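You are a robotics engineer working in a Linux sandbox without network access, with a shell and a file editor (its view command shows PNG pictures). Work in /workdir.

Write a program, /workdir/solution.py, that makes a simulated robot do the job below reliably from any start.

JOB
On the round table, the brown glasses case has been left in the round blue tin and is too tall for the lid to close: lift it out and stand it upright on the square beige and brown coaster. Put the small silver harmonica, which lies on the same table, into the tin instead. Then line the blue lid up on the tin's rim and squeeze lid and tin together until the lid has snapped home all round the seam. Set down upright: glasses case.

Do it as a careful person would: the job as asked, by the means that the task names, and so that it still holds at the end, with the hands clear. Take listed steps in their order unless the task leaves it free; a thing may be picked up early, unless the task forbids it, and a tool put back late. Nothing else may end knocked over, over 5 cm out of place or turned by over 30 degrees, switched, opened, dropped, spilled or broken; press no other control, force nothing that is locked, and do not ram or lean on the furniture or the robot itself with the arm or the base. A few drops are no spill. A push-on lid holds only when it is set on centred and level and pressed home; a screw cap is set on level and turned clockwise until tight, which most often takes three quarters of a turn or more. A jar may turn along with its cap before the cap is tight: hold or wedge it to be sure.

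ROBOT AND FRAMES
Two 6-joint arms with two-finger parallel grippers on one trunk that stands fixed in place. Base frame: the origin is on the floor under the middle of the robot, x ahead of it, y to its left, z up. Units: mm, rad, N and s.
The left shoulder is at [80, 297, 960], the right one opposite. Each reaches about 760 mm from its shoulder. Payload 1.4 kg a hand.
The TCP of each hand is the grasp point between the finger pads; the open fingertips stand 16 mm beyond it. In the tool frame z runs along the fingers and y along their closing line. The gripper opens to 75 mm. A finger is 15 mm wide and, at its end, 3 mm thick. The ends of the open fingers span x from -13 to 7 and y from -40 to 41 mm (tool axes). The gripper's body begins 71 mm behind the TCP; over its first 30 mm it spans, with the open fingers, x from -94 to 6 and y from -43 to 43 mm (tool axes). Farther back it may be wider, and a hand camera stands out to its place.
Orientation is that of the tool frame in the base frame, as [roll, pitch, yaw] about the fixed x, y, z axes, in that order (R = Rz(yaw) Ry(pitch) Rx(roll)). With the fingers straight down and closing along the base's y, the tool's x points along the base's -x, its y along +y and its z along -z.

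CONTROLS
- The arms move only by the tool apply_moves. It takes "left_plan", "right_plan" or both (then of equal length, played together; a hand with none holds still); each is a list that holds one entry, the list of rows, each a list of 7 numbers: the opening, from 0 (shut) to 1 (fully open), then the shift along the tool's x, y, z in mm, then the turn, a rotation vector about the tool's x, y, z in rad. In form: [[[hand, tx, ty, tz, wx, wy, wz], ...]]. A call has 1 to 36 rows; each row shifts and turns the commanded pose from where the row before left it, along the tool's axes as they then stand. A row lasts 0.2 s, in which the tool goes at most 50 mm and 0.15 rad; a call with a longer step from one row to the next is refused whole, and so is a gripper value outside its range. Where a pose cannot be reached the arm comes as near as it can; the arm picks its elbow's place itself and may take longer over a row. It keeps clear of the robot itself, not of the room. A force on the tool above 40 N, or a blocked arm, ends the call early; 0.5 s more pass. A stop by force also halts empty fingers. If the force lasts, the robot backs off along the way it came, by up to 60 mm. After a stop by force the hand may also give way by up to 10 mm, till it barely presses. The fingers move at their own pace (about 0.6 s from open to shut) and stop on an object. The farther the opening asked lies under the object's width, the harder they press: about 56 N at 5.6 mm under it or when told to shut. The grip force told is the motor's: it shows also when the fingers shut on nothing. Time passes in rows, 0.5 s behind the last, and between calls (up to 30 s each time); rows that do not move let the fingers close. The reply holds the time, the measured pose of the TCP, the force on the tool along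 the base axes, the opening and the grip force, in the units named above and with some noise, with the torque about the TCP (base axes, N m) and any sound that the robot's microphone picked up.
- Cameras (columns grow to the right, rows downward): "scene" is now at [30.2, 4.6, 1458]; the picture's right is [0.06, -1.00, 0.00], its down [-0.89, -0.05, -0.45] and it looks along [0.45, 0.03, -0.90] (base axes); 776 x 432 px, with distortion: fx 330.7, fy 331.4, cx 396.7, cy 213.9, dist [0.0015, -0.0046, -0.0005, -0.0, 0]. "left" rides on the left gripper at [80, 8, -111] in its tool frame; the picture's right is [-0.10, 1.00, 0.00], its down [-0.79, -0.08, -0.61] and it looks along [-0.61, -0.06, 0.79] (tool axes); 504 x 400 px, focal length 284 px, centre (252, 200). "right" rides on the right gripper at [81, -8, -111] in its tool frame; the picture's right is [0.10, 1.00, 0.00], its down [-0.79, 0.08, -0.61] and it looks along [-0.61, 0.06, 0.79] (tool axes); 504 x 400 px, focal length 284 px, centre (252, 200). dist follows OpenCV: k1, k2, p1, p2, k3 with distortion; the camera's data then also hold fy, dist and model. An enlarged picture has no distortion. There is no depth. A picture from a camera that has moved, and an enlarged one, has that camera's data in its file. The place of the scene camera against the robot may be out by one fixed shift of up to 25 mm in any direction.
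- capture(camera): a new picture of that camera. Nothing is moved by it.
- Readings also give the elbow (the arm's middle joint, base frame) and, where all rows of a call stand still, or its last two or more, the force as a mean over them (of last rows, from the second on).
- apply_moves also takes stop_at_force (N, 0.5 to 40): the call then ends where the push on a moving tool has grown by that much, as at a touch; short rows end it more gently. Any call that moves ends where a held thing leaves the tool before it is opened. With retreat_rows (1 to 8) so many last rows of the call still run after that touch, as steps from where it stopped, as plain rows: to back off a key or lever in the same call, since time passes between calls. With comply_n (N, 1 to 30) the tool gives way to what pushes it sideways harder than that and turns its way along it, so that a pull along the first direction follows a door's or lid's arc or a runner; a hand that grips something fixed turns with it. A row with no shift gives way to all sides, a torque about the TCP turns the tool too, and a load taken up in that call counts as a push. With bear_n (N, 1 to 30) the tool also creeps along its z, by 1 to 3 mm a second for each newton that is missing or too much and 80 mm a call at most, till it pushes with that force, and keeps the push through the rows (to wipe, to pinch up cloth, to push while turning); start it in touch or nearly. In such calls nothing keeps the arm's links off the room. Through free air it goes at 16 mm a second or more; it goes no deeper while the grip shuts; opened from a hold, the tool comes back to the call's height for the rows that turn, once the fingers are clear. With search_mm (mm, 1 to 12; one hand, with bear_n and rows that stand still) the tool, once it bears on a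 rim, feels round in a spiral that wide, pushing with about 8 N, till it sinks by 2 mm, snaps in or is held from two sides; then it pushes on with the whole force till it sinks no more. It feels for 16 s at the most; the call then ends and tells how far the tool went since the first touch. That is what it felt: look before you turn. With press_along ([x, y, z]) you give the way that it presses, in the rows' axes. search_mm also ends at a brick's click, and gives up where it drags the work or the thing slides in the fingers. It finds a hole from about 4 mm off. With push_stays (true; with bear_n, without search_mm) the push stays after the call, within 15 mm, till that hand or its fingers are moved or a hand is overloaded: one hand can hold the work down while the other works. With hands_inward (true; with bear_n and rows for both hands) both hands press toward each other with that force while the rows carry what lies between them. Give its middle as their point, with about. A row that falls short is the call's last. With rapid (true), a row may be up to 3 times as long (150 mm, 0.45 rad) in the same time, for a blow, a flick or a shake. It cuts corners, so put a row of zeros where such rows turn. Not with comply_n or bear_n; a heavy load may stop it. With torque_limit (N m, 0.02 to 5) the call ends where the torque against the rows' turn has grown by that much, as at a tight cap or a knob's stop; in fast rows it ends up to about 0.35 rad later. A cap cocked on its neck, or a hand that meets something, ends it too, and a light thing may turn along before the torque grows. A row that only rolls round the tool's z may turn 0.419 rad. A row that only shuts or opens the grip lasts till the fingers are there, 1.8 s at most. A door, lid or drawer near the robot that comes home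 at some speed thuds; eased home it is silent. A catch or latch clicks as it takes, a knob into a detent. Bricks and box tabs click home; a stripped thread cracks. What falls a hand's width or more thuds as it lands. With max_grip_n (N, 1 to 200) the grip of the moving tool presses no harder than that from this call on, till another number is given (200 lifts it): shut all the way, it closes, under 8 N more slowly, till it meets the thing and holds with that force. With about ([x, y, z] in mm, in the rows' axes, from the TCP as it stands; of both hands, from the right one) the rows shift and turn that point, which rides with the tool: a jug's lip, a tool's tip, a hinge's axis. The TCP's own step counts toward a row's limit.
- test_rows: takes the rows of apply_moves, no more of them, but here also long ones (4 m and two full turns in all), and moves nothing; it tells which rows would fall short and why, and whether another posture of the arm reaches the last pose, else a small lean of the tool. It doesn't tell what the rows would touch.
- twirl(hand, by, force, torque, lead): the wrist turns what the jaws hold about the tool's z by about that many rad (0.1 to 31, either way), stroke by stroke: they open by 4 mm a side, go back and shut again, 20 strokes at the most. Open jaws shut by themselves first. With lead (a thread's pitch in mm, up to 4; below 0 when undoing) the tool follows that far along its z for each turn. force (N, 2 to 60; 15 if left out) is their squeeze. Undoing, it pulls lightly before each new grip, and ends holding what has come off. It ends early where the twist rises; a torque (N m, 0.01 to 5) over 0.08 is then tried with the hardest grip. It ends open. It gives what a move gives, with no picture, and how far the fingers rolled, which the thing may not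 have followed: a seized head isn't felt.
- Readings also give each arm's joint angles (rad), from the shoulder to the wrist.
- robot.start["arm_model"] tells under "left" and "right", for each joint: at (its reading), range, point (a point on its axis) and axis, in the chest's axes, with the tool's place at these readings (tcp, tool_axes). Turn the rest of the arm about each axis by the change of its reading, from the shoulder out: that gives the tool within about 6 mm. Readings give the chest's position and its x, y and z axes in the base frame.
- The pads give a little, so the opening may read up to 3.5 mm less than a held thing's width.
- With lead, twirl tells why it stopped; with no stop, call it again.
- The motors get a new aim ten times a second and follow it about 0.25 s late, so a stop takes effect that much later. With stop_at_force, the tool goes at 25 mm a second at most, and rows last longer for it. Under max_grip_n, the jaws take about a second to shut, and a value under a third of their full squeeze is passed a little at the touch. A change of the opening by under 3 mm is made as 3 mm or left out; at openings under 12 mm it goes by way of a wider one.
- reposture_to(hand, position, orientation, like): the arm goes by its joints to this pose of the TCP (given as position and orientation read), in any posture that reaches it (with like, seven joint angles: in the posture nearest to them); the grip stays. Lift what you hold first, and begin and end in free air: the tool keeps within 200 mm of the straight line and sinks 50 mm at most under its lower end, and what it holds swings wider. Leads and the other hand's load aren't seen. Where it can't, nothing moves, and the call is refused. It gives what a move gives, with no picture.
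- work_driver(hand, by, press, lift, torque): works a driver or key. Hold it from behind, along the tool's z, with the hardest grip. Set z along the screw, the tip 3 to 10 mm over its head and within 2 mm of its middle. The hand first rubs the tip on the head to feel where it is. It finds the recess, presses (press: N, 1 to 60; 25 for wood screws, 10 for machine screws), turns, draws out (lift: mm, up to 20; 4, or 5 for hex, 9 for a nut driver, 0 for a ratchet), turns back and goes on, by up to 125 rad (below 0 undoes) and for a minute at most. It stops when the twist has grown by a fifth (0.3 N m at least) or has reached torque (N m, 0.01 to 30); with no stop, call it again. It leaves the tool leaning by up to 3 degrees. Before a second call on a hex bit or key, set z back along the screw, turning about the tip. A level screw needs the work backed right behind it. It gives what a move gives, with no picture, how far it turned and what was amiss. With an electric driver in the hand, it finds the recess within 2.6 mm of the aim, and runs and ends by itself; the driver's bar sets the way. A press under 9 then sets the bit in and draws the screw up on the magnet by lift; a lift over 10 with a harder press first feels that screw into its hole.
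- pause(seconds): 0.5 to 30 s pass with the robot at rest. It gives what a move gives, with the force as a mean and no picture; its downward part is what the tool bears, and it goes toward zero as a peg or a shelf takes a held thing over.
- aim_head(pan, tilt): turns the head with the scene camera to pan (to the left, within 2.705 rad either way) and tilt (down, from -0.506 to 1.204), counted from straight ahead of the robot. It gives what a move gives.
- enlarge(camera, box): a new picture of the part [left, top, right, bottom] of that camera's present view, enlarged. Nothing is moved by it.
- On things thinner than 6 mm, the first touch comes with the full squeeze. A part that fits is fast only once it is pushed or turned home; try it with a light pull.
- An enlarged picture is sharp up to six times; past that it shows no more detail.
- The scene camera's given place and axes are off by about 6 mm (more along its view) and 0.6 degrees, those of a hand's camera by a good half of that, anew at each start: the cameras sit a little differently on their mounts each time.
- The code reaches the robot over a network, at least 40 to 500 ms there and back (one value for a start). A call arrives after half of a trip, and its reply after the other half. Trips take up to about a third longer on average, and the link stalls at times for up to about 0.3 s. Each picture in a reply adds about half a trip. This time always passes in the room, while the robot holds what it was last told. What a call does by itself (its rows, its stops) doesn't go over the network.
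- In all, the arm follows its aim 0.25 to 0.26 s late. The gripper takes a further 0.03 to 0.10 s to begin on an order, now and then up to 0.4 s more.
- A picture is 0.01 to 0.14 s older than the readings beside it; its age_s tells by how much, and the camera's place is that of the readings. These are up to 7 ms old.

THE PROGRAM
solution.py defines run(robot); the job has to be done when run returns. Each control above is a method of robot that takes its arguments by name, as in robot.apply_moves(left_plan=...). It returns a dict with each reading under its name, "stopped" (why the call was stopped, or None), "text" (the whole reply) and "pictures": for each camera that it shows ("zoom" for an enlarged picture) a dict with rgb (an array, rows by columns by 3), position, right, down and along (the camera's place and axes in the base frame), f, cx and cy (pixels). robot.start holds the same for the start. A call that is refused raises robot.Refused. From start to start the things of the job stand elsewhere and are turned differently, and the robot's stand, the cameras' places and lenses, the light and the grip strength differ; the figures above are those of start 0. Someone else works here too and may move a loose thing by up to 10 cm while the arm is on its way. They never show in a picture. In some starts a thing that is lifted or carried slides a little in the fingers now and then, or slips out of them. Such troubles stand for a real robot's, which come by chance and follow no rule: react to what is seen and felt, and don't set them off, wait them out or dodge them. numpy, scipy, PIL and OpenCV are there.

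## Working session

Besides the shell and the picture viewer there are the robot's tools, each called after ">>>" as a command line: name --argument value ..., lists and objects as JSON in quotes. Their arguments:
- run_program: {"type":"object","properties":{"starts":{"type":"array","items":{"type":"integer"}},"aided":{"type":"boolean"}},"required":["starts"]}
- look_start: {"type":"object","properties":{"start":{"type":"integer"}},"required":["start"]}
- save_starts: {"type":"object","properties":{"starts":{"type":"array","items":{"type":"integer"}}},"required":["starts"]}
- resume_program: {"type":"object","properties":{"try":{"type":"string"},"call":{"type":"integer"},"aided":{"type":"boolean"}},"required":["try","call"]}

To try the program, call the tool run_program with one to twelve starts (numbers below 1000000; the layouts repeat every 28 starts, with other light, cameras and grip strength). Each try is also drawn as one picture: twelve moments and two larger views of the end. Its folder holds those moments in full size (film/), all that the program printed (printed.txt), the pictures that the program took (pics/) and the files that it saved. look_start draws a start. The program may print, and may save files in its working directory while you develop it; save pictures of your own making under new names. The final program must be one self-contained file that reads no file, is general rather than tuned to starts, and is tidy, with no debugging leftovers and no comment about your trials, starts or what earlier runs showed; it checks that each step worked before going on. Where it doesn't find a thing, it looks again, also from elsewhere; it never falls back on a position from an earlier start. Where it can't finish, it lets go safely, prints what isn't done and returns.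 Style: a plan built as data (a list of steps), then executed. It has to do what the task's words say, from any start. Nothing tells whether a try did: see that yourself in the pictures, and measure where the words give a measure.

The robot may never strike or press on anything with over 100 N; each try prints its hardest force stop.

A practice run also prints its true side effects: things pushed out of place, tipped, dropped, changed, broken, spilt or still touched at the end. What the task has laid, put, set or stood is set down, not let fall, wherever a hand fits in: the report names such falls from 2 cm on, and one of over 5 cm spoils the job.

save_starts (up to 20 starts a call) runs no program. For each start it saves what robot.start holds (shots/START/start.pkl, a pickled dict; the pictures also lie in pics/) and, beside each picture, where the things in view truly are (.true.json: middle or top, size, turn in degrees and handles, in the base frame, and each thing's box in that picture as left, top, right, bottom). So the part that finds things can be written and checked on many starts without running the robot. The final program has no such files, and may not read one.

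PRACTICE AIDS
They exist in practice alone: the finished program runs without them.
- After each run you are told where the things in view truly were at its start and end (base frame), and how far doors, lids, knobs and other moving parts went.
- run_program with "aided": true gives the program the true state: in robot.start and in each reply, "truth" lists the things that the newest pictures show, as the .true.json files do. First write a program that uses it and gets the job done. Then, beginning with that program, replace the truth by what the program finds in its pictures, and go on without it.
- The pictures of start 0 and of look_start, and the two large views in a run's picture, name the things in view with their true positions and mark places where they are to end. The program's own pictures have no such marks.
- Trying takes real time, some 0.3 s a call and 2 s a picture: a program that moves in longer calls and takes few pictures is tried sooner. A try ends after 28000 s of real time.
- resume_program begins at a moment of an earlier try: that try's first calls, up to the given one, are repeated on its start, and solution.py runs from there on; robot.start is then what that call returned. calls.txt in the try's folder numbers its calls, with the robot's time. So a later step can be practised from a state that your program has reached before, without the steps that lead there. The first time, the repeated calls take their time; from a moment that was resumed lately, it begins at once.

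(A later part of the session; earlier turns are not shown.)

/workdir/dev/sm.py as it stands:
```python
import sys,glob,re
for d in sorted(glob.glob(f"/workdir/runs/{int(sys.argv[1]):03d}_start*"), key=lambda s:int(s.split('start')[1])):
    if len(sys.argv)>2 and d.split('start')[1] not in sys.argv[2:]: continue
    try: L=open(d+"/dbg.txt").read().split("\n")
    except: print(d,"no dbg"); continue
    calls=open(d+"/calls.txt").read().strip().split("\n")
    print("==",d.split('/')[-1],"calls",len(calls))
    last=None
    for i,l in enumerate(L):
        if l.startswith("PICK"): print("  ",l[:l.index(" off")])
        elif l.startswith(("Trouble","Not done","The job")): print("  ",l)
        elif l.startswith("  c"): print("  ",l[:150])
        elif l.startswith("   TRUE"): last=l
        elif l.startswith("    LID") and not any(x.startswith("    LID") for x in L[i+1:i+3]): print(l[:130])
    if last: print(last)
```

>>> run_program --starts '[5,26,16,17,18,20,22,23]' --aided true

```text
start 5: the program ran to its end; ended at 237 s after 139 calls; force stops 0; side effects: none; picture: runs/019_start5/film.png
truly, at the start (base frame, mm): glasses case middle [480.0, 280.0, 709.0], turned 90.0 degrees; coaster middle [615.0, 170.0, 662.0], turned 90.0 degrees; harmonica middle [677.0, 17.0, 670.0], turned 60.0 degrees; biscuit tin top [480.0, 280.0, 664.0], turned 90.0 degrees; biscuit tin middle [480.0, 280.0, 702.0], turned 90.0 degrees; lid middle [440.0, 70.0, 677.0], turned 90.0 degrees; controller piano seventh d key middle [340.0, 569.0, 758.0], slid to -0.0 (shut 0.0, open 10.0); controller piano seventh c key middle [314.0, 567.0, 758.0], slid to -0.0 (shut 0.0, open 10.0); controller piano sixth b key middle [295.0, 564.0, 758.0], slid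 to -0.0 (shut 0.0, open 10.0); controller piano seventh e key middle [365.0, 571.0, 758.0], slid to -0.0 (shut 0.0, open 10.0); controller piano seventh f key middle [384.0, 571.0, 758.0], slid to -0.0 (shut 0.0, open 10.0); controller piano sixth a key middle [270.0, 562.0, 758.0], slid to -0.0 (shut 0.0, open 10.0); controller piano seventh g key middle [410.0, 574.0, 758.0], slid to -0.0 (shut 0.0, open 10.0); controller piano sixth g key middle [245.0, 559.0, 758.0], slid to -0.0 (shut 0.0, open 10.0); controller piano seventh a key middle [435.0, 576.0, 758.0], slid to -0.0 (shut 0.0, open 10.0); controller piano sixth f key middle [220.0, 557.0, 758.0], slid to -0.0 (shut 0.0, open 10.0)
truly, at the end (base frame, mm): glasses case middle [618.0, 172.0, 710.0], turned 180.0 degrees; coaster middle [615.0, 170.0, 662.0], turned 90.0 degrees; biscuit tin middle [480.0, 280.0, 702.0], turned 90.0 degrees; controller piano sixth g key middle [245.0, 559.0, 758.0], slid to -0.0 (shut 0.0, open 10.0); controller piano sixth f key middle [220.0, 557.0, 758.0], slid to -0.0 (shut 0.0, open 10.0); controller piano sixth a key middle [270.0, 562.0, 758.0], slid to -0.0 (shut 0.0, open 10.0); controller piano sixth e key middle [201.0, 557.0, 758.0], slid to -0.0 (shut 0.0, open 10.0); controller piano sixth b key middle [295.0, 564.0, 758.0], slid to -0.0 (shut 0.0, open 10.0); controller piano sixth d key middle [175.0, 555.0, 758.0], slid to -0.0 (shut 0.0, open 10.0); controller piano sixth f sharp key middle [228.0, 593.0, 770.0], slid to -0.0 (shut 0.0, open 10.0); controller piano sixth g sharp key middle [255.0, 595.0, 770.0], slid to -0.0 (shut 0.0, open 10.0); controller piano seventh c key middle [314.0, 567.0, 758.0], slid to -0.0 (shut 0.0, open 10.0); controller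 piano sixth a sharp key middle [281.0, 598.0, 770.0], slid to -0.0 (shut 0.0, open 10.0); controller piano sixth d sharp key middle [186.0, 589.0, 770.0], slid to -0.0 (shut 0.0, open 10.0); controller piano seventh d key middle [340.0, 569.0, 758.0], slid to -0.0 (shut 0.0, open 10.0); controller piano seventh c sharp key middle [323.0, 602.0, 770.0], slid to -0.0 (shut 0.0, open 10.0)
truly, parts that move: controller piano seventh d key slides from 0 (shut) to 10 (open) mm: -0 at the start, -0 to -0 on the way, -0 at the end; controller piano seventh c key slides from 0 (shut) to 10 (open) mm: -0 at the start, -0 to -0 on the way, -0 at the end; controller piano sixth b key slides from 0 (shut) to 10 (open) mm: -0 at the start, -0 to -0 on the way, -0 at the end; controller piano seventh e key slides from 0 (shut) to 10 (open) mm: -0 at the start, -0 to -0 on the way, -0 at the end; controller piano seventh f key slides from 0 (shut) to 10 (open) mm: -0 at the start, -0 to -0 on the way, -0 at the end; controller piano sixth a key slides from 0 (shut) to 10 (open) mm: -0 at the start, -0 to -0 on the way, -0 at the end; controller piano seventh g key slides from 0 (shut) to 10 (open) mm: -0 at the start, -0 to -0 on the way, -0 at the end; controller piano sixth g key slides from 0 (shut) to 10 (open) mm: -0 at the start, -0 to -0 on the way, -0 at the end
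The job is done.

start 26: the program ran to its end; ended at 235 s after 136 calls; force stops 0; side effects: none; picture: runs/019_start26/film.png
truly, at the start (base frame, mm): glasses case middle [480.0, 280.0, 709.0], turned 90.0 degrees; coaster middle [615.0, 170.0, 662.0], turned 90.0 degrees; harmonica middle [659.0, 15.0, 670.0], turned 22.0 degrees; biscuit tin top [480.0, 280.0, 664.0], turned 90.0 degrees; biscuit tin middle [480.0, 280.0, 702.0], turned 90.0 degrees; lid middle [440.0, 70.0, 677.0], turned 90.0 degrees; controller piano sixth g key middle [245.0, 559.0, 758.0], slid to -0.0 (shut 0.0, open 10.0); controller piano sixth a key middle [270.0, 561.0, 758.0], slid to -0.0 (shut 0.0, open 10.0); controller piano sixth f key middle [220.0, 557.0, 758.0], slid to -0.0 (shut 0.0, open 10.0); controller piano sixth b key middle [296.0, 564.0, 758.0], slid to -0.0 (shut 0.0, open 10.0); controller piano sixth e key middle [201.0, 557.0, 758.0], slid to -0.0 (shut 0.0, open 10.0); controller piano seventh c key middle [314.0, 566.0, 758.0], slid to -0.0 (shut 0.0, open 10.0); controller piano sixth d key middle [176.0, 554.0, 758.0], slid to -0.0 (shut 0.0, open 10.0); controller piano seventh d key middle [340.0, 569.0, 758.0], slid to -0.0 (shut 0.0, open 10.0); controller piano seventh e key middle [366.0, 571.0, 758.0], slid to -0.0 (shut 0.0, open 10.0); controller piano sixth g sharp key middle [255.0, 595.0, 770.0], slid to -0.0 (shut 0.0, open 10.0)
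truly, at the end (base frame, mm): glasses case middle [613.0, 171.0, 710.0], turned 179.0 degrees; coaster middle [615.0, 170.0, 662.0], turned 90.0 degrees; biscuit tin middle [480.0, 280.0, 702.0], turned 90.0 degrees; controller piano sixth g key middle [245.0, 559.0, 758.0], slid to -0.0 (shut 0.0, open 10.0); controller piano sixth f key middle [220.0, 557.0, 758.0], slid to -0.0 (shut 0.0, open 10.0); controller piano sixth a key middle [270.0, 561.0, 758.0], slid to -0.0 (shut 0.0, open 10.0); controller piano sixth e key middle [201.0, 557.0, 758.0], slid to -0.0 (shut 0.0, open 10.0); controller piano sixth b key middle [296.0, 564.0, 758.0], slid to -0.0 (shut 0.0, open 10.0); controller piano sixth d key middle [176.0, 554.0, 758.0], slid to -0.0 (shut 0.0, open 10.0); controller piano sixth f sharp key middle [228.0, 593.0, 770.0], slid to -0.0 (shut 0.0, open 10.0); controller piano sixth g sharp key middle [255.0, 595.0, 770.0], slid to -0.0 (shut 0.0, open 10.0); controller piano seventh c key middle [314.0, 566.0, 758.0], slid to -0.0 (shut 0.0, open 10.0); controller piano sixth d sharp key middle [186.0, 589.0, 770.0], slid to -0.0 (shut 0.0, open 10.0); controller piano sixth a sharp key middle [281.0, 598.0, 770.0], slid to -0.0 (shut 0.0, open 10.0); controller piano sixth c key middle [150.0, 552.0, 758.0], slid to -0.0 (shut 0.0, open 10.0); controller piano seventh d key middle [340.0, 569.0, 758.0], slid to -0.0 (shut 0.0, open 10.0)
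truly, parts that move: controller piano sixth g key slides from 0 (shut) to 10 (open) mm: -0 at the start, -0 to -0 on the way, -0 at the end; controller piano sixth a key slides from 0 (shut) to 10 (open) mm: -0 at the start, -0 to -0 on the way, -0 at the end; controller piano sixth f key slides from 0 (shut) to 10 (open) mm: -0 at the start, -0 to -0 on the way, -0 at the end; controller piano sixth b key slides from 0 (shut) to 10 (open) mm: -0 at the start, -0 to -0 on the way, -0 at the end; controller piano sixth e key slides from 0 (shut) to 10 (open) mm: -0 at the start, -0 to -0 on the way, -0 at the end; controller piano seventh c key slides from 0 (shut) to 10 (open) mm: -0 at the start, -0 to -0 on the way, -0 at the end; controller piano sixth d key slides from 0 (shut) to 10 (open) mm: -0 at the start, -0 to -0 on the way, -0 at the end; controller piano seventh d key slides from 0 (shut) to 10 (open) mm: -0 at the start, -0 to -0 on the way, -0 at the end
The job is done.

start 16: the program ran to its end; ended at 226 s after 144 calls; force stops 0; side effects: none; picture: runs/019_start16/film.png
truly, at the start (base frame, mm): glasses case middle [480.0, 230.0, 709.0], turned 90.0 degrees; coaster middle [615.0, 120.0, 662.0], turned 90.0 degrees; harmonica middle [618.0, -40.0, 670.0], turned -8.0 degrees; biscuit tin top [480.0, 230.0, 664.0], turned 90.0 degrees; biscuit tin middle [480.0, 230.0, 702.0], turned 90.0 degrees; lid middle [440.0, 20.0, 677.0], turned 90.0 degrees; controller piano sixth b key middle [295.0, 514.0, 758.0], slid to -0.0 (shut 0.0, open 10.0); controller piano sixth a key middle [270.0, 512.0, 758.0], slid to -0.0 (shut 0.0, open 10.0); controller piano seventh c key middle [314.0, 517.0, 758.0], slid to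 -0.0 (shut 0.0, open 10.0); controller piano sixth g key middle [245.0, 509.0, 758.0], slid to -0.0 (shut 0.0, open 10.0); controller piano seventh d key middle [340.0, 519.0, 758.0], slid to -0.0 (shut 0.0, open 10.0); controller piano sixth f key middle [220.0, 507.0, 758.0], slid to -0.0 (shut 0.0, open 10.0); controller piano seventh e key middle [365.0, 521.0, 758.0], slid to -0.0 (shut 0.0, open 10.0); controller piano seventh f key middle [385.0, 521.0, 758.0], slid to -0.0 (shut 0.0, open 10.0); controller piano sixth e key middle [201.0, 507.0, 758.0], slid to -0.0 (shut 0.0, open 10.0); controller piano seventh g key middle [410.0, 524.0, 758.0], slid to -0.0 (shut 0.0, open 10.0)
truly, at the end (base frame, mm): glasses case middle [618.0, 119.0, 710.0], turned 180.0 degrees; coaster middle [615.0, 120.0, 662.0], turned 90.0 degrees; biscuit tin middle [482.0, 230.0, 702.0], turned 90.0 degrees; controller piano sixth g key middle [245.0, 509.0, 758.0], slid to -0.0 (shut 0.0, open 10.0); controller piano sixth f key middle [220.0, 507.0, 758.0], slid to -0.0 (shut 0.0, open 10.0); controller piano sixth a key middle [270.0, 512.0, 758.0], slid to -0.0 (shut 0.0, open 10.0); controller piano sixth f sharp key middle [228.0, 543.0, 770.0], slid to -0.0 (shut 0.0, open 10.0); controller piano sixth e key middle [201.0, 507.0, 758.0], slid to -0.0 (shut 0.0, open 10.0); controller piano sixth g sharp key middle [255.0, 545.0, 770.0], slid to -0.0 (shut 0.0, open 10.0); controller piano sixth b key middle [295.0, 514.0, 758.0], slid to -0.0 (shut 0.0, open 10.0); controller piano sixth a sharp key middle [281.0, 548.0, 770.0], slid to -0.0 (shut 0.0, open 10.0); controller piano sixth d sharp key middle [186.0, 539.0, 770.0], slid to -0.0 (shut 0.0, open 10.0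); controller piano sixth d key middle [175.0, 505.0, 758.0], slid to -0.0 (shut 0.0, open 10.0); controller piano seventh c key middle [314.0, 517.0, 758.0], slid to -0.0 (shut 0.0, open 10.0); controller piano sixth c sharp key middle [159.0, 537.0, 770.0], slid to -0.0 (shut 0.0, open 10.0); controller piano seventh c sharp key middle [323.0, 552.0, 770.0], slid to -0.0 (shut 0.0, open 10.0)
truly, parts that move: controller piano sixth b key slides from 0 (shut) to 10 (open) mm: -0 at the start, -0 to -0 on the way, -0 at the end; controller piano sixth a key slides from 0 (shut) to 10 (open) mm: -0 at the start, -0 to -0 on the way, -0 at the end; controller piano seventh c key slides from 0 (shut) to 10 (open) mm: -0 at the start, -0 to -0 on the way, -0 at the end; controller piano sixth g key slides from 0 (shut) to 10 (open) mm: -0 at the start, -0 to -0 on the way, -0 at the end; controller piano seventh d key slides from 0 (shut) to 10 (open) mm: -0 at the start, -0 to -0 on the way, -0 at the end; controller piano sixth f key slides from 0 (shut) to 10 (open) mm: -0 at the start, -0 to -0 on the way, -0 at the end; controller piano seventh e key slides from 0 (shut) to 10 (open) mm: -0 at the start, -0 to -0 on the way, -0 at the end; controller piano seventh f key slides from 0 (shut) to 10 (open) mm: -0 at the start, -0 to -0 on the way, -0 at the end
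Trouble: the harmonica is not where it was
The job is done.

start 17: the program ran to its end; ended at 179 s after 111 calls; force stops 0; side effects: none; picture: runs/019_start17/film.png
truly, at the start (base frame, mm): glasses case middle [380.0, 280.0, 709.0], turned 90.0 degrees; coaster middle [515.0, 170.0, 662.0], turned 90.0 degrees; harmonica middle [550.0, 12.0, 670.0], turned 165.0 degrees; biscuit tin top [380.0, 280.0, 664.0], turned 90.0 degrees; biscuit tin middle [380.0, 280.0, 702.0], turned 90.0 degrees; lid middle [340.0, 70.0, 677.0], turned 90.0 degrees; controller piano seventh f key middle [285.0, 571.0, 758.0], slid to -0.0 (shut 0.0, open 10.0); controller piano seventh e key middle [266.0, 571.0, 758.0], slid to -0.0 (shut 0.0, open 10.0); controller piano seventh d key middle [240.0, 569.0, 758.0], slid to -0.0 (shut 0.0, open 10.0); controller piano seventh c key middle [214.0, 566.0, 758.0], slid to -0.0 (shut 0.0, open 10.0); controller piano seventh g key middle [310.0, 574.0, 758.0], slid to -0.0 (shut 0.0, open 10.0); controller piano sixth b key middle [196.0, 564.0, 758.0], slid to -0.0 (shut 0.0, open 10.0); controller piano seventh a key middle [335.0, 576.0, 758.0], slid to -0.0 (shut 0.0, open 10.0); stand magnifier middle [570.0, 310.0, 733.0], turned 82.0 degrees; controller piano seventh b key middle [360.0, 578.0, 758.0], slid to -0.0 (shut 0.0, open 10.0); controller piano seventh d sharp key middle [251.0, 604.0, 770.0], slid to -0.0 (shut 0.0, open 10.0)
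truly, at the end (base frame, mm): glasses case middle [515.0, 169.0, 710.0], turned 90.0 degrees; coaster middle [515.0, 170.0, 662.0], turned 90.0 degrees; biscuit tin middle [380.0, 280.0, 702.0], turned 90.0 degrees; mixer gain knob middle [425.0, -413.0, 896.0], turned to 108.0 degrees (shut 0.0, open 270.0); mixer spare plug middle [470.0, -407.0, 945.0], turned 60.0 degrees; mixer out plug middle [524.0, -332.0, 941.0], turned 60.0 degrees; mixer mic plug middle [455.0, -433.0, 945.0], turned 60.0 degrees; controller piano seventh d key middle [240.0, 569.0, 758.0], slid to -0.0 (shut 0.0, open 10.0); controller piano seventh c key middle [214.0, 566.0, 758.0], slid to -0.0 (shut 0.0, open 10.0); controller piano seventh e key middle [266.0, 571.0, 758.0], slid to -0.0 (shut 0.0, open 10.0); controller piano sixth b key middle [196.0, 564.0, 758.0], slid to -0.0 (shut 0.0, open 10.0); controller piano seventh f key middle [285.0, 571.0, 758.0], slid to -0.0 (shut 0.0, open 10.0); controller piano sixth a key middle [170.0, 561.0, 758.0], slid to -0.0 (shut 0.0, open 10.0); controller piano seventh g key middle [310.0, 574.0, 758.0], slid to -0.0 (shut 0.0, open 10.0); controller piano seventh c sharp key middle [223.0, 601.0, 770.0], slid to -0.0 (shut 0.0, open 10.0); controller piano seventh d sharp key middle [251.0, 604.0, 770.0], slid to -0.0 (shut 0.0, open 10.0)
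truly, parts that move: controller piano seventh f key slides from 0 (shut) to 10 (open) mm: -0 at the start, -0 to -0 on the way, -0 at the end; controller piano seventh e key slides from 0 (shut) to 10 (open) mm: -0 at the start, -0 to -0 on the way, -0 at the end; controller piano seventh d key slides from 0 (shut) to 10 (open) mm: -0 at the start, -0 to -0 on the way, -0 at the end; controller piano seventh c key slides from 0 (shut) to 10 (open) mm: -0 at the start, -0 to -0 on the way, -0 at the end; controller piano seventh g key slides from 0 (shut) to 10 (open) mm: -0 at the start, -0 to -0 on the way, -0 at the end; controller piano sixth b key slides from 0 (shut) to 10 (open) mm: -0 at the start, -0 to -0 on the way, -0 at the end; controller piano seventh a key slides from 0 (shut) to 10 (open) mm: -0 at the start, -0 to -0 on the way, -0 at the end; controller piano seventh b key slides from 0 (shut) to 10 (open) mm: -0 at the start, -0 to -0 on the way, -0 at the end
The job is done.

start 18: the program ran to its end; ended at 225 s after 137 calls; force stops 0; side effects: none; picture: runs/019_start18/film.png
truly, at the start (base frame, mm): glasses case middle [430.0, 230.0, 709.0], turned 90.0 degrees; coaster middle [565.0, 120.0, 662.0], turned 90.0 degrees; harmonica middle [534.0, -65.0, 670.0], turned -72.0 degrees; biscuit tin top [430.0, 230.0, 664.0], turned 90.0 degrees; biscuit tin middle [430.0, 230.0, 702.0], turned 90.0 degrees; lid middle [390.0, 20.0, 677.0], turned 90.0 degrees; controller piano seventh d key middle [290.0, 519.0, 758.0], slid to -0.0 (shut 0.0, open 10.0); controller piano seventh e key middle [315.0, 521.0, 758.0], slid to -0.0 (shut 0.0, open 10.0); controller piano seventh c key middle [264.0, 517.0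, 758.0], slid to -0.0 (shut 0.0, open 10.0); controller piano seventh f key middle [335.0, 521.0, 758.0], slid to -0.0 (shut 0.0, open 10.0); controller piano sixth b key middle [245.0, 514.0, 758.0], slid to -0.0 (shut 0.0, open 10.0); controller piano seventh g key middle [360.0, 524.0, 758.0], slid to -0.0 (shut 0.0, open 10.0); controller piano sixth a key middle [220.0, 512.0, 758.0], slid to -0.0 (shut 0.0, open 10.0); controller piano seventh a key middle [385.0, 526.0, 758.0], slid to -0.0 (shut 0.0, open 10.0); controller piano sixth g key middle [195.0, 509.0, 758.0], slid to -0.0 (shut 0.0, open 10.0); controller piano seventh d sharp key middle [301.0, 554.0, 770.0], slid to -0.0 (shut 0.0, open 10.0)
truly, at the end (base frame, mm): glasses case middle [567.0, 120.0, 710.0], turned 180.0 degrees; coaster middle [565.0, 120.0, 662.0], turned 90.0 degrees; biscuit tin middle [430.0, 230.0, 702.0], turned 90.0 degrees; controller piano sixth b key middle [245.0, 514.0, 758.0], slid to -0.0 (shut 0.0, open 10.0); controller piano sixth a key middle [220.0, 512.0, 758.0], slid to -0.0 (shut 0.0, open 10.0); controller piano seventh c key middle [264.0, 517.0, 758.0], slid to -0.0 (shut 0.0, open 10.0); controller piano sixth g key middle [195.0, 509.0, 758.0], slid to -0.0 (shut 0.0, open 10.0); controller piano sixth a sharp key middle [231.0, 548.0, 770.0], slid to -0.0 (shut 0.0, open 10.0); controller piano seventh d key middle [290.0, 519.0, 758.0], slid to -0.0 (shut 0.0, open 10.0); controller piano sixth g sharp key middle [205.0, 545.0, 770.0], slid to -0.0 (shut 0.0, open 10.0); controller piano seventh c sharp key middle [273.0, 551.0, 770.0], slid to -0.0 (shut 0.0, open 10.0); controller piano sixth f key middle [170.0, 507.0, 758.0], slid to -0.0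 (shut 0.0, open 10.0); controller piano sixth f sharp key middle [178.0, 543.0, 770.0], slid to -0.0 (shut 0.0, open 10.0); controller piano seventh e key middle [315.0, 521.0, 758.0], slid to -0.0 (shut 0.0, open 10.0); controller piano seventh d sharp key middle [301.0, 554.0, 770.0], slid to -0.0 (shut 0.0, open 10.0); controller piano seventh f key middle [335.0, 521.0, 758.0], slid to -0.0 (shut 0.0, open 10.0)
truly, parts that move: controller piano seventh d key slides from 0 (shut) to 10 (open) mm: -0 at the start, -0 to -0 on the way, -0 at the end; controller piano seventh e key slides from 0 (shut) to 10 (open) mm: -0 at the start, -0 to -0 on the way, -0 at the end; controller piano seventh c key slides from 0 (shut) to 10 (open) mm: -0 at the start, -0 to -0 on the way, -0 at the end; controller piano seventh f key slides from 0 (shut) to 10 (open) mm: -0 at the start, -0 to -0 on the way, -0 at the end; controller piano sixth b key slides from 0 (shut) to 10 (open) mm: -0 at the start, -0 to -0 on the way, -0 at the end; controller piano seventh g key slides from 0 (shut) to 10 (open) mm: -0 at the start, -0 to -0 on the way, -0 at the end; controller piano sixth a key slides from 0 (shut) to 10 (open) mm: -0 at the start, -0 to -0 on the way, -0 at the end; controller piano seventh a key slides from 0 (shut) to 10 (open) mm: -0 at the start, -0 to -0 on the way, -0 at the end
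The job is done.

start 20: the program ran to its end; ended at 187 s after 133 calls; force stops 0; side effects: none; picture: runs/019_start20/film.png
truly, at the start (base frame, mm): glasses case middle [430.0, 230.0, 709.0], turned 90.0 degrees; coaster middle [565.0, 120.0, 662.0], turned 90.0 degrees; harmonica middle [630.0, -30.0, 670.0], turned -1.0 degrees; biscuit tin top [430.0, 230.0, 664.0], turned 90.0 degrees; biscuit tin middle [430.0, 230.0, 702.0], turned 90.0 degrees; controller piano seventh g key middle [360.0, 524.0, 758.0], slid to -0.0 (shut 0.0, open 10.0); controller piano seventh f key middle [335.0, 521.0, 758.0], slid to -0.0 (shut 0.0, open 10.0); controller piano seventh a key middle [385.0, 526.0, 758.0], slid to -0.0 (shut 0.0, open 10.0); controller piano seventh e key middle [316.0, 521.0, 758.0], slid to -0.0 (shut 0.0, open 10.0); controller piano seventh b key middle [410.0, 528.0, 758.0], slid to -0.0 (shut 0.0, open 10.0); lid middle [390.0, 20.0, 677.0], turned 90.0 degrees; controller piano seventh d key middle [290.0, 519.0, 758.0], slid to -0.0 (shut 0.0, open 10.0); stand magnifier middle [620.0, 260.0, 733.0], turned 82.0 degrees; controller piano seventh c key middle [264.0, 516.0, 758.0], slid to -0.0 (shut 0.0, open 10.0); controller piano eighth c key middle [430.0, 539.0, 758.0], slid to -0.0 (shut 0.0, open 10.0); controller piano sixth b key middle [246.0, 514.0, 758.0], slid to -0.0 (shut 0.0, open 10.0)
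truly, at the end (base frame, mm): glasses case middle [568.0, 120.0, 710.0], turned -180.0 degrees; coaster middle [565.0, 120.0, 662.0], turned 90.0 degrees; biscuit tin middle [430.0, 230.0, 702.0], turned 90.0 degrees; controller piano sixth b key middle [246.0, 514.0, 758.0], slid to -0.0 (shut 0.0, open 10.0); controller piano sixth a key middle [220.0, 511.0, 758.0], slid to -0.0 (shut 0.0, open 10.0); controller piano seventh c key middle [264.0, 516.0, 758.0], slid to -0.0 (shut 0.0, open 10.0); controller piano sixth a sharp key middle [231.0, 548.0, 770.0], slid to -0.0 (shut 0.0, open 10.0); controller piano sixth g key middle [195.0, 509.0, 758.0], slid to -0.0 (shut 0.0, open 10.0); controller piano sixth g sharp key middle [205.0, 545.0, 770.0], slid to -0.0 (shut 0.0, open 10.0); controller piano seventh d key middle [290.0, 519.0, 758.0], slid to -0.0 (shut 0.0, open 10.0); controller piano seventh c sharp key middle [273.0, 551.0, 770.0], slid to -0.0 (shut 0.0, open 10.0); controller piano sixth f key middle [170.0, 507.0, 758.0], slid to -0.0 (shut 0.0, open 10.0); controller piano sixth f sharp key middle [178.0, 543.0, 770.0], slid to -0.0 (shut 0.0, open 10.0); controller piano seventh d sharp key middle [301.0, 554.0, 770.0], slid to -0.0 (shut 0.0, open 10.0); controller piano seventh e key middle [316.0, 521.0, 758.0], slid to -0.0 (shut 0.0, open 10.0); controller piano sixth e key middle [151.0, 507.0, 758.0], slid to -0.0 (shut 0.0, open 10.0)
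truly, parts that move: controller piano seventh g key slides from 0 (shut) to 10 (open) mm: -0 at the start, -0 to -0 on the way, -0 at the end; controller piano seventh f key slides from 0 (shut) to 10 (open) mm: -0 at the start, -0 to -0 on the way, -0 at the end; controller piano seventh a key slides from 0 (shut) to 10 (open) mm: -0 at the start, -0 to -0 on the way, -0 at the end; controller piano seventh e key slides from 0 (shut) to 10 (open) mm: -0 at the start, -0 to -0 on the way, -0 at the end; controller piano seventh b key slides from 0 (shut) to 10 (open) mm: -0 at the start, -0 to -0 on the way, -0 at the end; controller piano seventh d key slides from 0 (shut) to 10 (open) mm: -0 at the start, -0 to -0 on the way, -0 at the end; controller piano seventh c key slides from 0 (shut) to 10 (open) mm: -0 at the start, -0 to -0 on the way, -0 at the end; controller piano eighth c key slides from 0 (shut) to 10 (open) mm: -0 at the start, -0 to -0 on the way, -0 at the end
The job is done.

start 22: the program ran to its end; ended at 226 s after 133 calls; force stops 0; side effects: none; picture: runs/019_start22/film.png
truly, at the start (base frame, mm): glasses case middle [380.0, 230.0, 709.0], turned 90.0 degrees; coaster middle [515.0, 120.0, 662.0], turned 90.0 degrees; harmonica middle [592.0, -33.0, 670.0], turned -112.0 degrees; biscuit tin middle [380.0, 230.0, 702.0], turned 90.0 degrees; lid middle [340.0, 20.0, 677.0], turned 90.0 degrees; controller piano seventh g key middle [310.0, 524.0, 758.0], slid to -0.0 (shut 0.0, open 10.0); controller piano seventh f key middle [285.0, 521.0, 758.0], slid to -0.0 (shut 0.0, open 10.0); controller piano seventh a key middle [335.0, 526.0, 758.0], slid to -0.0 (shut 0.0, open 10.0); controller piano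 seventh e key middle [265.0, 521.0, 758.0], slid to -0.0 (shut 0.0, open 10.0); controller piano seventh b key middle [360.0, 528.0, 758.0], slid to -0.0 (shut 0.0, open 10.0); controller piano seventh d key middle [240.0, 519.0, 758.0], slid to -0.0 (shut 0.0, open 10.0); controller piano seventh c key middle [214.0, 517.0, 758.0], slid to -0.0 (shut 0.0, open 10.0); controller piano eighth c key middle [380.0, 539.0, 758.0], slid to -0.0 (shut 0.0, open 10.0); controller piano sixth b key middle [195.0, 514.0, 758.0], slid to -0.0 (shut 0.0, open 10.0); controller piano seventh f sharp key middle [293.0, 558.0, 770.0], slid to -0.0 (shut 0.0, open 10.0); controller piano seventh g sharp key middle [319.0, 560.0, 770.0], slid to -0.0 (shut 0.0, open 10.0)
truly, at the end (base frame, mm): glasses case middle [517.0, 119.0, 710.0], turned 179.0 degrees; coaster middle [515.0, 120.0, 662.0], turned 90.0 degrees; biscuit tin middle [380.0, 230.0, 702.0], turned 90.0 degrees; controller piano seventh d key middle [240.0, 519.0, 758.0], slid to -0.0 (shut 0.0, open 10.0); controller piano seventh e key middle [265.0, 521.0, 758.0], slid to -0.0 (shut 0.0, open 10.0); controller piano seventh c key middle [214.0, 517.0, 758.0], slid to -0.0 (shut 0.0, open 10.0); mixer main knob middle [471.0, -383.0, 896.0], turned to 162.0 degrees (shut 0.0, open 270.0); controller piano seventh f key middle [285.0, 521.0, 758.0], slid to -0.0 (shut 0.0, open 10.0); controller piano sixth b key middle [195.0, 514.0, 758.0], slid to -0.0 (shut 0.0, open 10.0); controller piano seventh d sharp key middle [251.0, 554.0, 770.0], slid to -0.0 (shut 0.0, open 10.0); controller piano seventh c sharp key middle [223.0, 551.0, 770.0], slid to -0.0 (shut 0.0, open 10.0); controller piano seventh g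 key middle [310.0, 524.0, 758.0], slid to -0.0 (shut 0.0, open 10.0); controller piano sixth a key middle [170.0, 512.0, 758.0], slid to -0.0 (shut 0.0, open 10.0); controller piano seventh f sharp key middle [293.0, 558.0, 770.0], slid to -0.0 (shut 0.0, open 10.0); controller piano sixth a sharp key middle [181.0, 548.0, 770.0], slid to -0.0 (shut 0.0, open 10.0); mixer keys level knob middle [448.0, -423.0, 896.0], turned to 162.0 degrees (shut 0.0, open 270.0)
truly, parts that move: controller piano seventh g key slides from 0 (shut) to 10 (open) mm: -0 at the start, -0 to -0 on the way, -0 at the end; controller piano seventh f key slides from 0 (shut) to 10 (open) mm: -0 at the start, -0 to -0 on the way, -0 at the end; controller piano seventh a key slides from 0 (shut) to 10 (open) mm: -0 at the start, -0 to -0 on the way, -0 at the end; controller piano seventh e key slides from 0 (shut) to 10 (open) mm: -0 at the start, -0 to -0 on the way, -0 at the end; controller piano seventh b key slides from 0 (shut) to 10 (open) mm: -0 at the start, -0 to -0 on the way, -0 at the end; controller piano seventh d key slides from 0 (shut) to 10 (open) mm: -0 at the start, -0 to -0 on the way, -0 at the end; controller piano seventh c key slides from 0 (shut) to 10 (open) mm: -0 at the start, -0 to -0 on the way, -0 at the end; controller piano eighth c key slides from 0 (shut) to 10 (open) mm: -0 at the start, -0 to -0 on the way, -0 at the end
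The job is done.

start 23: the program ran to its end; ended at 259 s after 152 calls; force stops 0; side effects: none; picture: runs/019_start23/film.png
truly, at the start (base frame, mm): glasses case middle [430.0, 280.0, 709.0], turned 90.0 degrees; coaster middle [565.0, 170.0, 662.0], turned 90.0 degrees; harmonica middle [566.0, 77.0, 670.0], turned -158.0 degrees; biscuit tin top [430.0, 280.0, 664.0], turned 90.0 degrees; biscuit tin middle [430.0, 280.0, 702.0], turned 90.0 degrees; lid middle [390.0, 70.0, 677.0], turned 90.0 degrees; controller piano seventh d key middle [290.0, 569.0, 758.0], slid to -0.0 (shut 0.0, open 10.0); controller piano seventh e key middle [316.0, 571.0, 758.0], slid to -0.0 (shut 0.0, open 10.0); controller piano seventh c key middle [264.0, 566.0, 758.0], slid to -0.0 (shut 0.0, open 10.0); controller piano seventh f key middle [335.0, 571.0, 758.0], slid to -0.0 (shut 0.0, open 10.0); controller piano sixth b key middle [246.0, 564.0, 758.0], slid to -0.0 (shut 0.0, open 10.0); controller piano seventh g key middle [360.0, 574.0, 758.0], slid to -0.0 (shut 0.0, open 10.0); controller piano sixth a key middle [220.0, 561.0, 758.0], slid to -0.0 (shut 0.0, open 10.0); controller piano seventh a key middle [385.0, 576.0, 758.0], slid to -0.0 (shut 0.0, open 10.0); controller piano sixth g key middle [195.0, 559.0, 758.0], slid to -0.0 (shut 0.0, open 10.0); controller piano seventh b key middle [410.0, 578.0, 758.0], slid to -0.0 (shut 0.0, open 10.0)
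truly, at the end (base frame, mm): glasses case middle [565.0, 171.0, 710.0], turned 179.0 degrees; coaster middle [565.0, 170.0, 662.0], turned 90.0 degrees; biscuit tin middle [431.0, 279.0, 702.0], turned 90.0 degrees; controller piano sixth b key middle [246.0, 564.0, 758.0], slid to -0.0 (shut 0.0, open 10.0); controller piano sixth a key middle [220.0, 561.0, 758.0], slid to -0.0 (shut 0.0, open 10.0); controller piano seventh c key middle [264.0, 566.0, 758.0], slid to -0.0 (shut 0.0, open 10.0); controller piano sixth g key middle [195.0, 559.0, 758.0], slid to -0.0 (shut 0.0, open 10.0); mixer main knob middle [521.0, -334.0, 896.0], turned to 162.0 degrees (shut 0.0, open 270.0); controller piano seventh d key middle [290.0, 569.0, 758.0], slid to -0.0 (shut 0.0, open 10.0); controller piano sixth f key middle [170.0, 557.0, 758.0], slid to -0.0 (shut 0.0, open 10.0); controller piano sixth a sharp key middle [231.0, 598.0, 770.0], slid to -0.0 (shut 0.0, open 10.0); controller piano sixth g sharp key middle [205.0, 595.0, 770.0], slid to -0.0 (shut 0.0, open 10.0); controller piano seventh c sharp key middle [273.0, 601.0, 770.0], slid to -0.0 (shut 0.0, open 10.0); mixer gain knob middle [475.0, -413.0, 896.0], turned to 108.0 degrees (shut 0.0, open 270.0); controller piano seventh e key middle [316.0, 571.0, 758.0], slid to -0.0 (shut 0.0, open 10.0); controller piano sixth f sharp key middle [178.0, 593.0, 770.0], slid to -0.0 (shut 0.0, open 10.0)
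truly, parts that move: controller piano seventh d key slides from 0 (shut) to 10 (open) mm: -0 at the start, -0 to -0 on the way, -0 at the end; controller piano seventh e key slides from 0 (shut) to 10 (open) mm: -0 at the start, -0 to -0 on the way, -0 at the end; controller piano seventh c key slides from 0 (shut) to 10 (open) mm: -0 at the start, -0 to -0 on the way, -0 at the end; controller piano seventh f key slides from 0 (shut) to 10 (open) mm: -0 at the start, -0 to -0 on the way, -0 at the end; controller piano sixth b key slides from 0 (shut) to 10 (open) mm: -0 at the start, -0 to -0 on the way, -0 at the end; controller piano seventh g key slides from 0 (shut) to 10 (open) mm: -0 at the start, -0 to -0 on the way, -0 at the end; controller piano sixth a key slides from 0 (shut) to 10 (open) mm: -0 at the start, -0 to -0 on the way, -0 at the end; controller piano seventh a key slides from 0 (shut) to 10 (open) mm: -0 at the start, -0 to -0 on the way, -0 at the end
Trouble: the harmonica is not where it was
The job is done.
```

```bash
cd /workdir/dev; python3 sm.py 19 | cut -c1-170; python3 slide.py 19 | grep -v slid
```

```text
== 019_start5 calls 139
   PICK harmonica right cost 167 gap 74 [656.  -29.5 696.1  29.7  50.   -0. ]
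   PICK case left cost 37 gap 74 [486.6 276.2 739.6 -89.5  30.    0. ]
   PICK harmonica left cost 17 gap 44 [443.7   7.2 715.    5.9  10.   -0. ]
   PICK lid left cost 0 gap 50 [445.4  61.6 714.7 -30.   -0.   -0. ]
    LID off [-0.3 -0.  74.2] axis [0.4 0.3] TRUE (array([ 1.,  0., 72.]), 0, [480.0, 280.0])
     c131 t226 l p [489.9 279.4 763.4] F [-3.3 -0.2 12.1] gap 43.7 0.1  ['heard: snap']
   The job is done.
   TRUE tin [480. 280. 660.] lid [ 0.  0. 71.] 120/0 coa [ 135. -110.    0.] 90/0 cas [ 138. -108.    5.] 180/0 har [17.  1.  4.] 0/0
== 019_start16 calls 144
   PICK harmonica right cost 61 gap 74 [598.7 -48.9 706.4   1.6  40.   -0. ]
   Trouble: the harmonica is not where it was
   PICK harmonica left cost 157 gap 74 [624.1 -11.8 706.4 -18.6  40.    0. ]
   PICK case left cost 47 gap 74 [475.1 222.6 748.6 -88.8  30.    0. ]
   PICK harmonica left cost 11 gap 58 [408.8 -48.2 724.1 -41.   10.   -0. ]
   PICK lid left cost 3 gap 50 [435.    8.4 724.2 -30.    5.   -0. ]
    LID off [-0.8 -0.2 75.4] axis [0.7 0.3] TRUE (array([ 0.,  0., 74.]), 1, [482.0, 230.0])
     c136 t216 l p [494.8 229.1 763.7] F [-6.7  1.2 12.7] gap 43.8 0.1  ['heard: snap']
   The job is done.
   TRUE tin [482. 230. 660.] lid [ 0.  0. 71.] 120/0 coa [ 133. -110.    0.] 90/0 cas [ 136. -111.    5.] 180/0 har [1. 0. 4.] -1/0
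== 019_start17 calls 111
   PICK case left cost 32 gap 74 [359.3 281.9 737.7 -89.5   0.   -0. ]
   PICK harmonica left cost 22 gap 74 [513.9  14.7 697.2 -14.9  25.   -0. ]
   PICK lid left cost 0 gap 50 [317.4  71.5 713.7 -45.   -0.    0. ]
    LID off [-0.3 -0.4 74.6] axis [ 0.4 -0.2] TRUE (array([ 1.,  0., 72.]), 0, [380.0, 280.0])
     c103 t167 l p [385.3 280.2 768. ] F [-4.   0.3  1.5] gap 43.7 0.0  ['heard: snap']
   The job is done.
   TRUE tin [380. 280. 660.] lid [ 0.  0. 72.] 135/0 coa [ 135. -110.    0.] 90/0 cas [ 135. -111.    5.] 90/0 har [1. 0. 4.] -180/0
== 019_start18 calls 137
   PICK harmonica left cost 48 gap 74 [519.2 -65.6 693.9 -60.9  40.   -0. ]
   PICK case left cost 34 gap 74 [413.4 228.  736.2 -88.   30.    0. ]
   PICK harmonica left cost 10 gap 58 [341.1 -37.2 711.3 -40.3   5.   -0. ]
   PICK lid left cost 0 gap 50 [375.3  12.8 711.3 -45.    0.   -0. ]
    LID off [-0.3  0.  73.8] axis [ 0. -0.] TRUE (array([ 1.,  0., 73.]), 1, [430.0, 230.0])
     c129 t215 l p [437.3 226.8 762.9] F [-6.4  1.8 12.7] gap 44.0 0.0  ['heard: snap']
   The job is done.
   TRUE tin [430. 230. 660.] lid [ 0.  0. 71.] 120/0 coa [ 135. -110.    0.] 90/0 cas [ 137. -110.    5.] 180/0 har [-18.  -4.   4.] 0/0
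== 019_start20 calls 133
   PICK harmonica right cost 60 gap 74 [610.7 -35.9 680.9   9.7  45.   -0. ]
   PICK case left cost 34 gap 74 [415.3 226.9 723.7 -88.6  30.    0. ]
   PICK harmonica left cost 18 gap 44 [374.4 -43.6 699.1   0.2  10.    0. ]
   PICK lid left cost 1 gap 50 [376.   12.4 698.8 -30.   -0.   -0. ]
    LID off [-1.  -0.3 74.6] axis [-0.1  0.1] TRUE (array([ 1.,  0., 72.]), 0, [430.0, 230.0])
     c125 t177 l p [432.4 230.9 771.2] F [-1.   0.  -0.3] gap 43.8 0.1  ['heard: snap']
   The job is done.
   TRUE tin [430. 230. 660.] lid [ 0.  0. 72.] 105/0 coa [ 135. -110.    0.] 90/0 cas [ 138. -110.    5.] -180/0 har [1. 1. 4.] 1/0
== 019_start22 calls 133
   PICK harmonica right cost 53 gap 74 [585.1 -58.9 691.3  57.8  40.   -0. ]
   PICK case left cost 34 gap 74 [375.9 214.  733.6 -89.7  30.   -0. ]
   PICK harmonica left cost 22 gap 44 [283.1  -0.  709.  -81.7  10.   -0. ]
   PICK lid left cost 0 gap 50 [334.7  -0.5 708.7 -45.    0.   -0. ]
    LID off [-0.6 -0.2 74.7] axis [ 0.5 -0.2] TRUE (array([ 1.,  0., 72.]), 0, [380.0, 230.0])
     c126 t218 l p [386.2 226.1 763.2] F [-5.3  1.7 14.3] gap 43.8 0.1  ['heard: snap']
   The job is done.
   TRUE tin [380. 230. 660.] lid [ 0.  0. 71.] 120/0 coa [ 135. -110.    0.] 90/0 cas [ 137. -111.    5.] 179/0 har [-15.   0.   4.] 0/0
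== 019_start23 calls 152
   PICK harmonica left cost 44 gap 74 [545.8  69.7 688.3  11.4  35.   -0. ]
   Trouble: the harmonica is not where it was
   PICK harmonica right cost 49 gap 74 [560.8  16.9 687.9  25.3  40.    0. ]
   PICK case left cost 36 gap 74 [415.4 279.4 730.1 -88.7  30.   -0. ]
   PICK harmonica left cost 12 gap 58 [315.9  56.  705.2 -79.8   5.   -0. ]
   PICK lid left cost 0 gap 50 [374.1  64.9 705.3 -30.   -0.    0. ]
    LID off [ 0.1  0.1 73.6] axis [0.3 0.5] TRUE (array([ 0.,  0., 72.]), 1, [431.0, 279.0])
     c144 t249 l p [437.  279.5 766.6] F [-5.2  0.3 14.6] gap 44.1 0.0  ['heard: snap']
   The job is done.
   TRUE tin [431. 279. 660.] lid [ 0.  0. 71.] 119/0 coa [ 134. -109.    0.] 90/0 cas [ 134. -108.    5.] 179/0 har [-18.   0.   4.] 0/0
== 019_start26 calls 136
   PICK harmonica right cost 83 gap 74 [632.7  -5.8 685.7  21.4  50.    0. ]
   PICK case left cost 37 gap 74 [481.1 273.7 729.2 -89.6  30.    0. ]
   PICK harmonica left cost 17 gap 58 [431.4   3.2 704.7   1.7  10.    0. ]
   PICK lid left cost 0 gap 50 [438.9  59.5 704.4 -30.   -0.   -0. ]
    LID off [-0.2  0.  74.2] axis [0.5 0.5] TRUE (array([ 1.,  0., 72.]), 0, [480.0, 280.0])
     c128 t224 l p [480.  280.3 764. ] F [-2.4  0.5 13.5] gap 43.8 0.2  ['heard: snap']
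   The job is done.
   TRUE tin [480. 280. 660.] lid [ 0.  0. 71.] 120/0 coa [ 135. -110.    0.] 90/0 cas [ 133. -109.    5.] 179/0 har [1. 2. 4.] 0/0
019_start5
    c28 MOVED harm [23. -9.  1.]
019_start16
    c21 MOVED harm [55. 31.  0.]
    c37 MOVED harm [-1. -7.  1.]
019_start17
019_start18
019_start20
019_start22
019_start23
    c23 MOVED harm [ 15. -51.   0.]
019_start26
```

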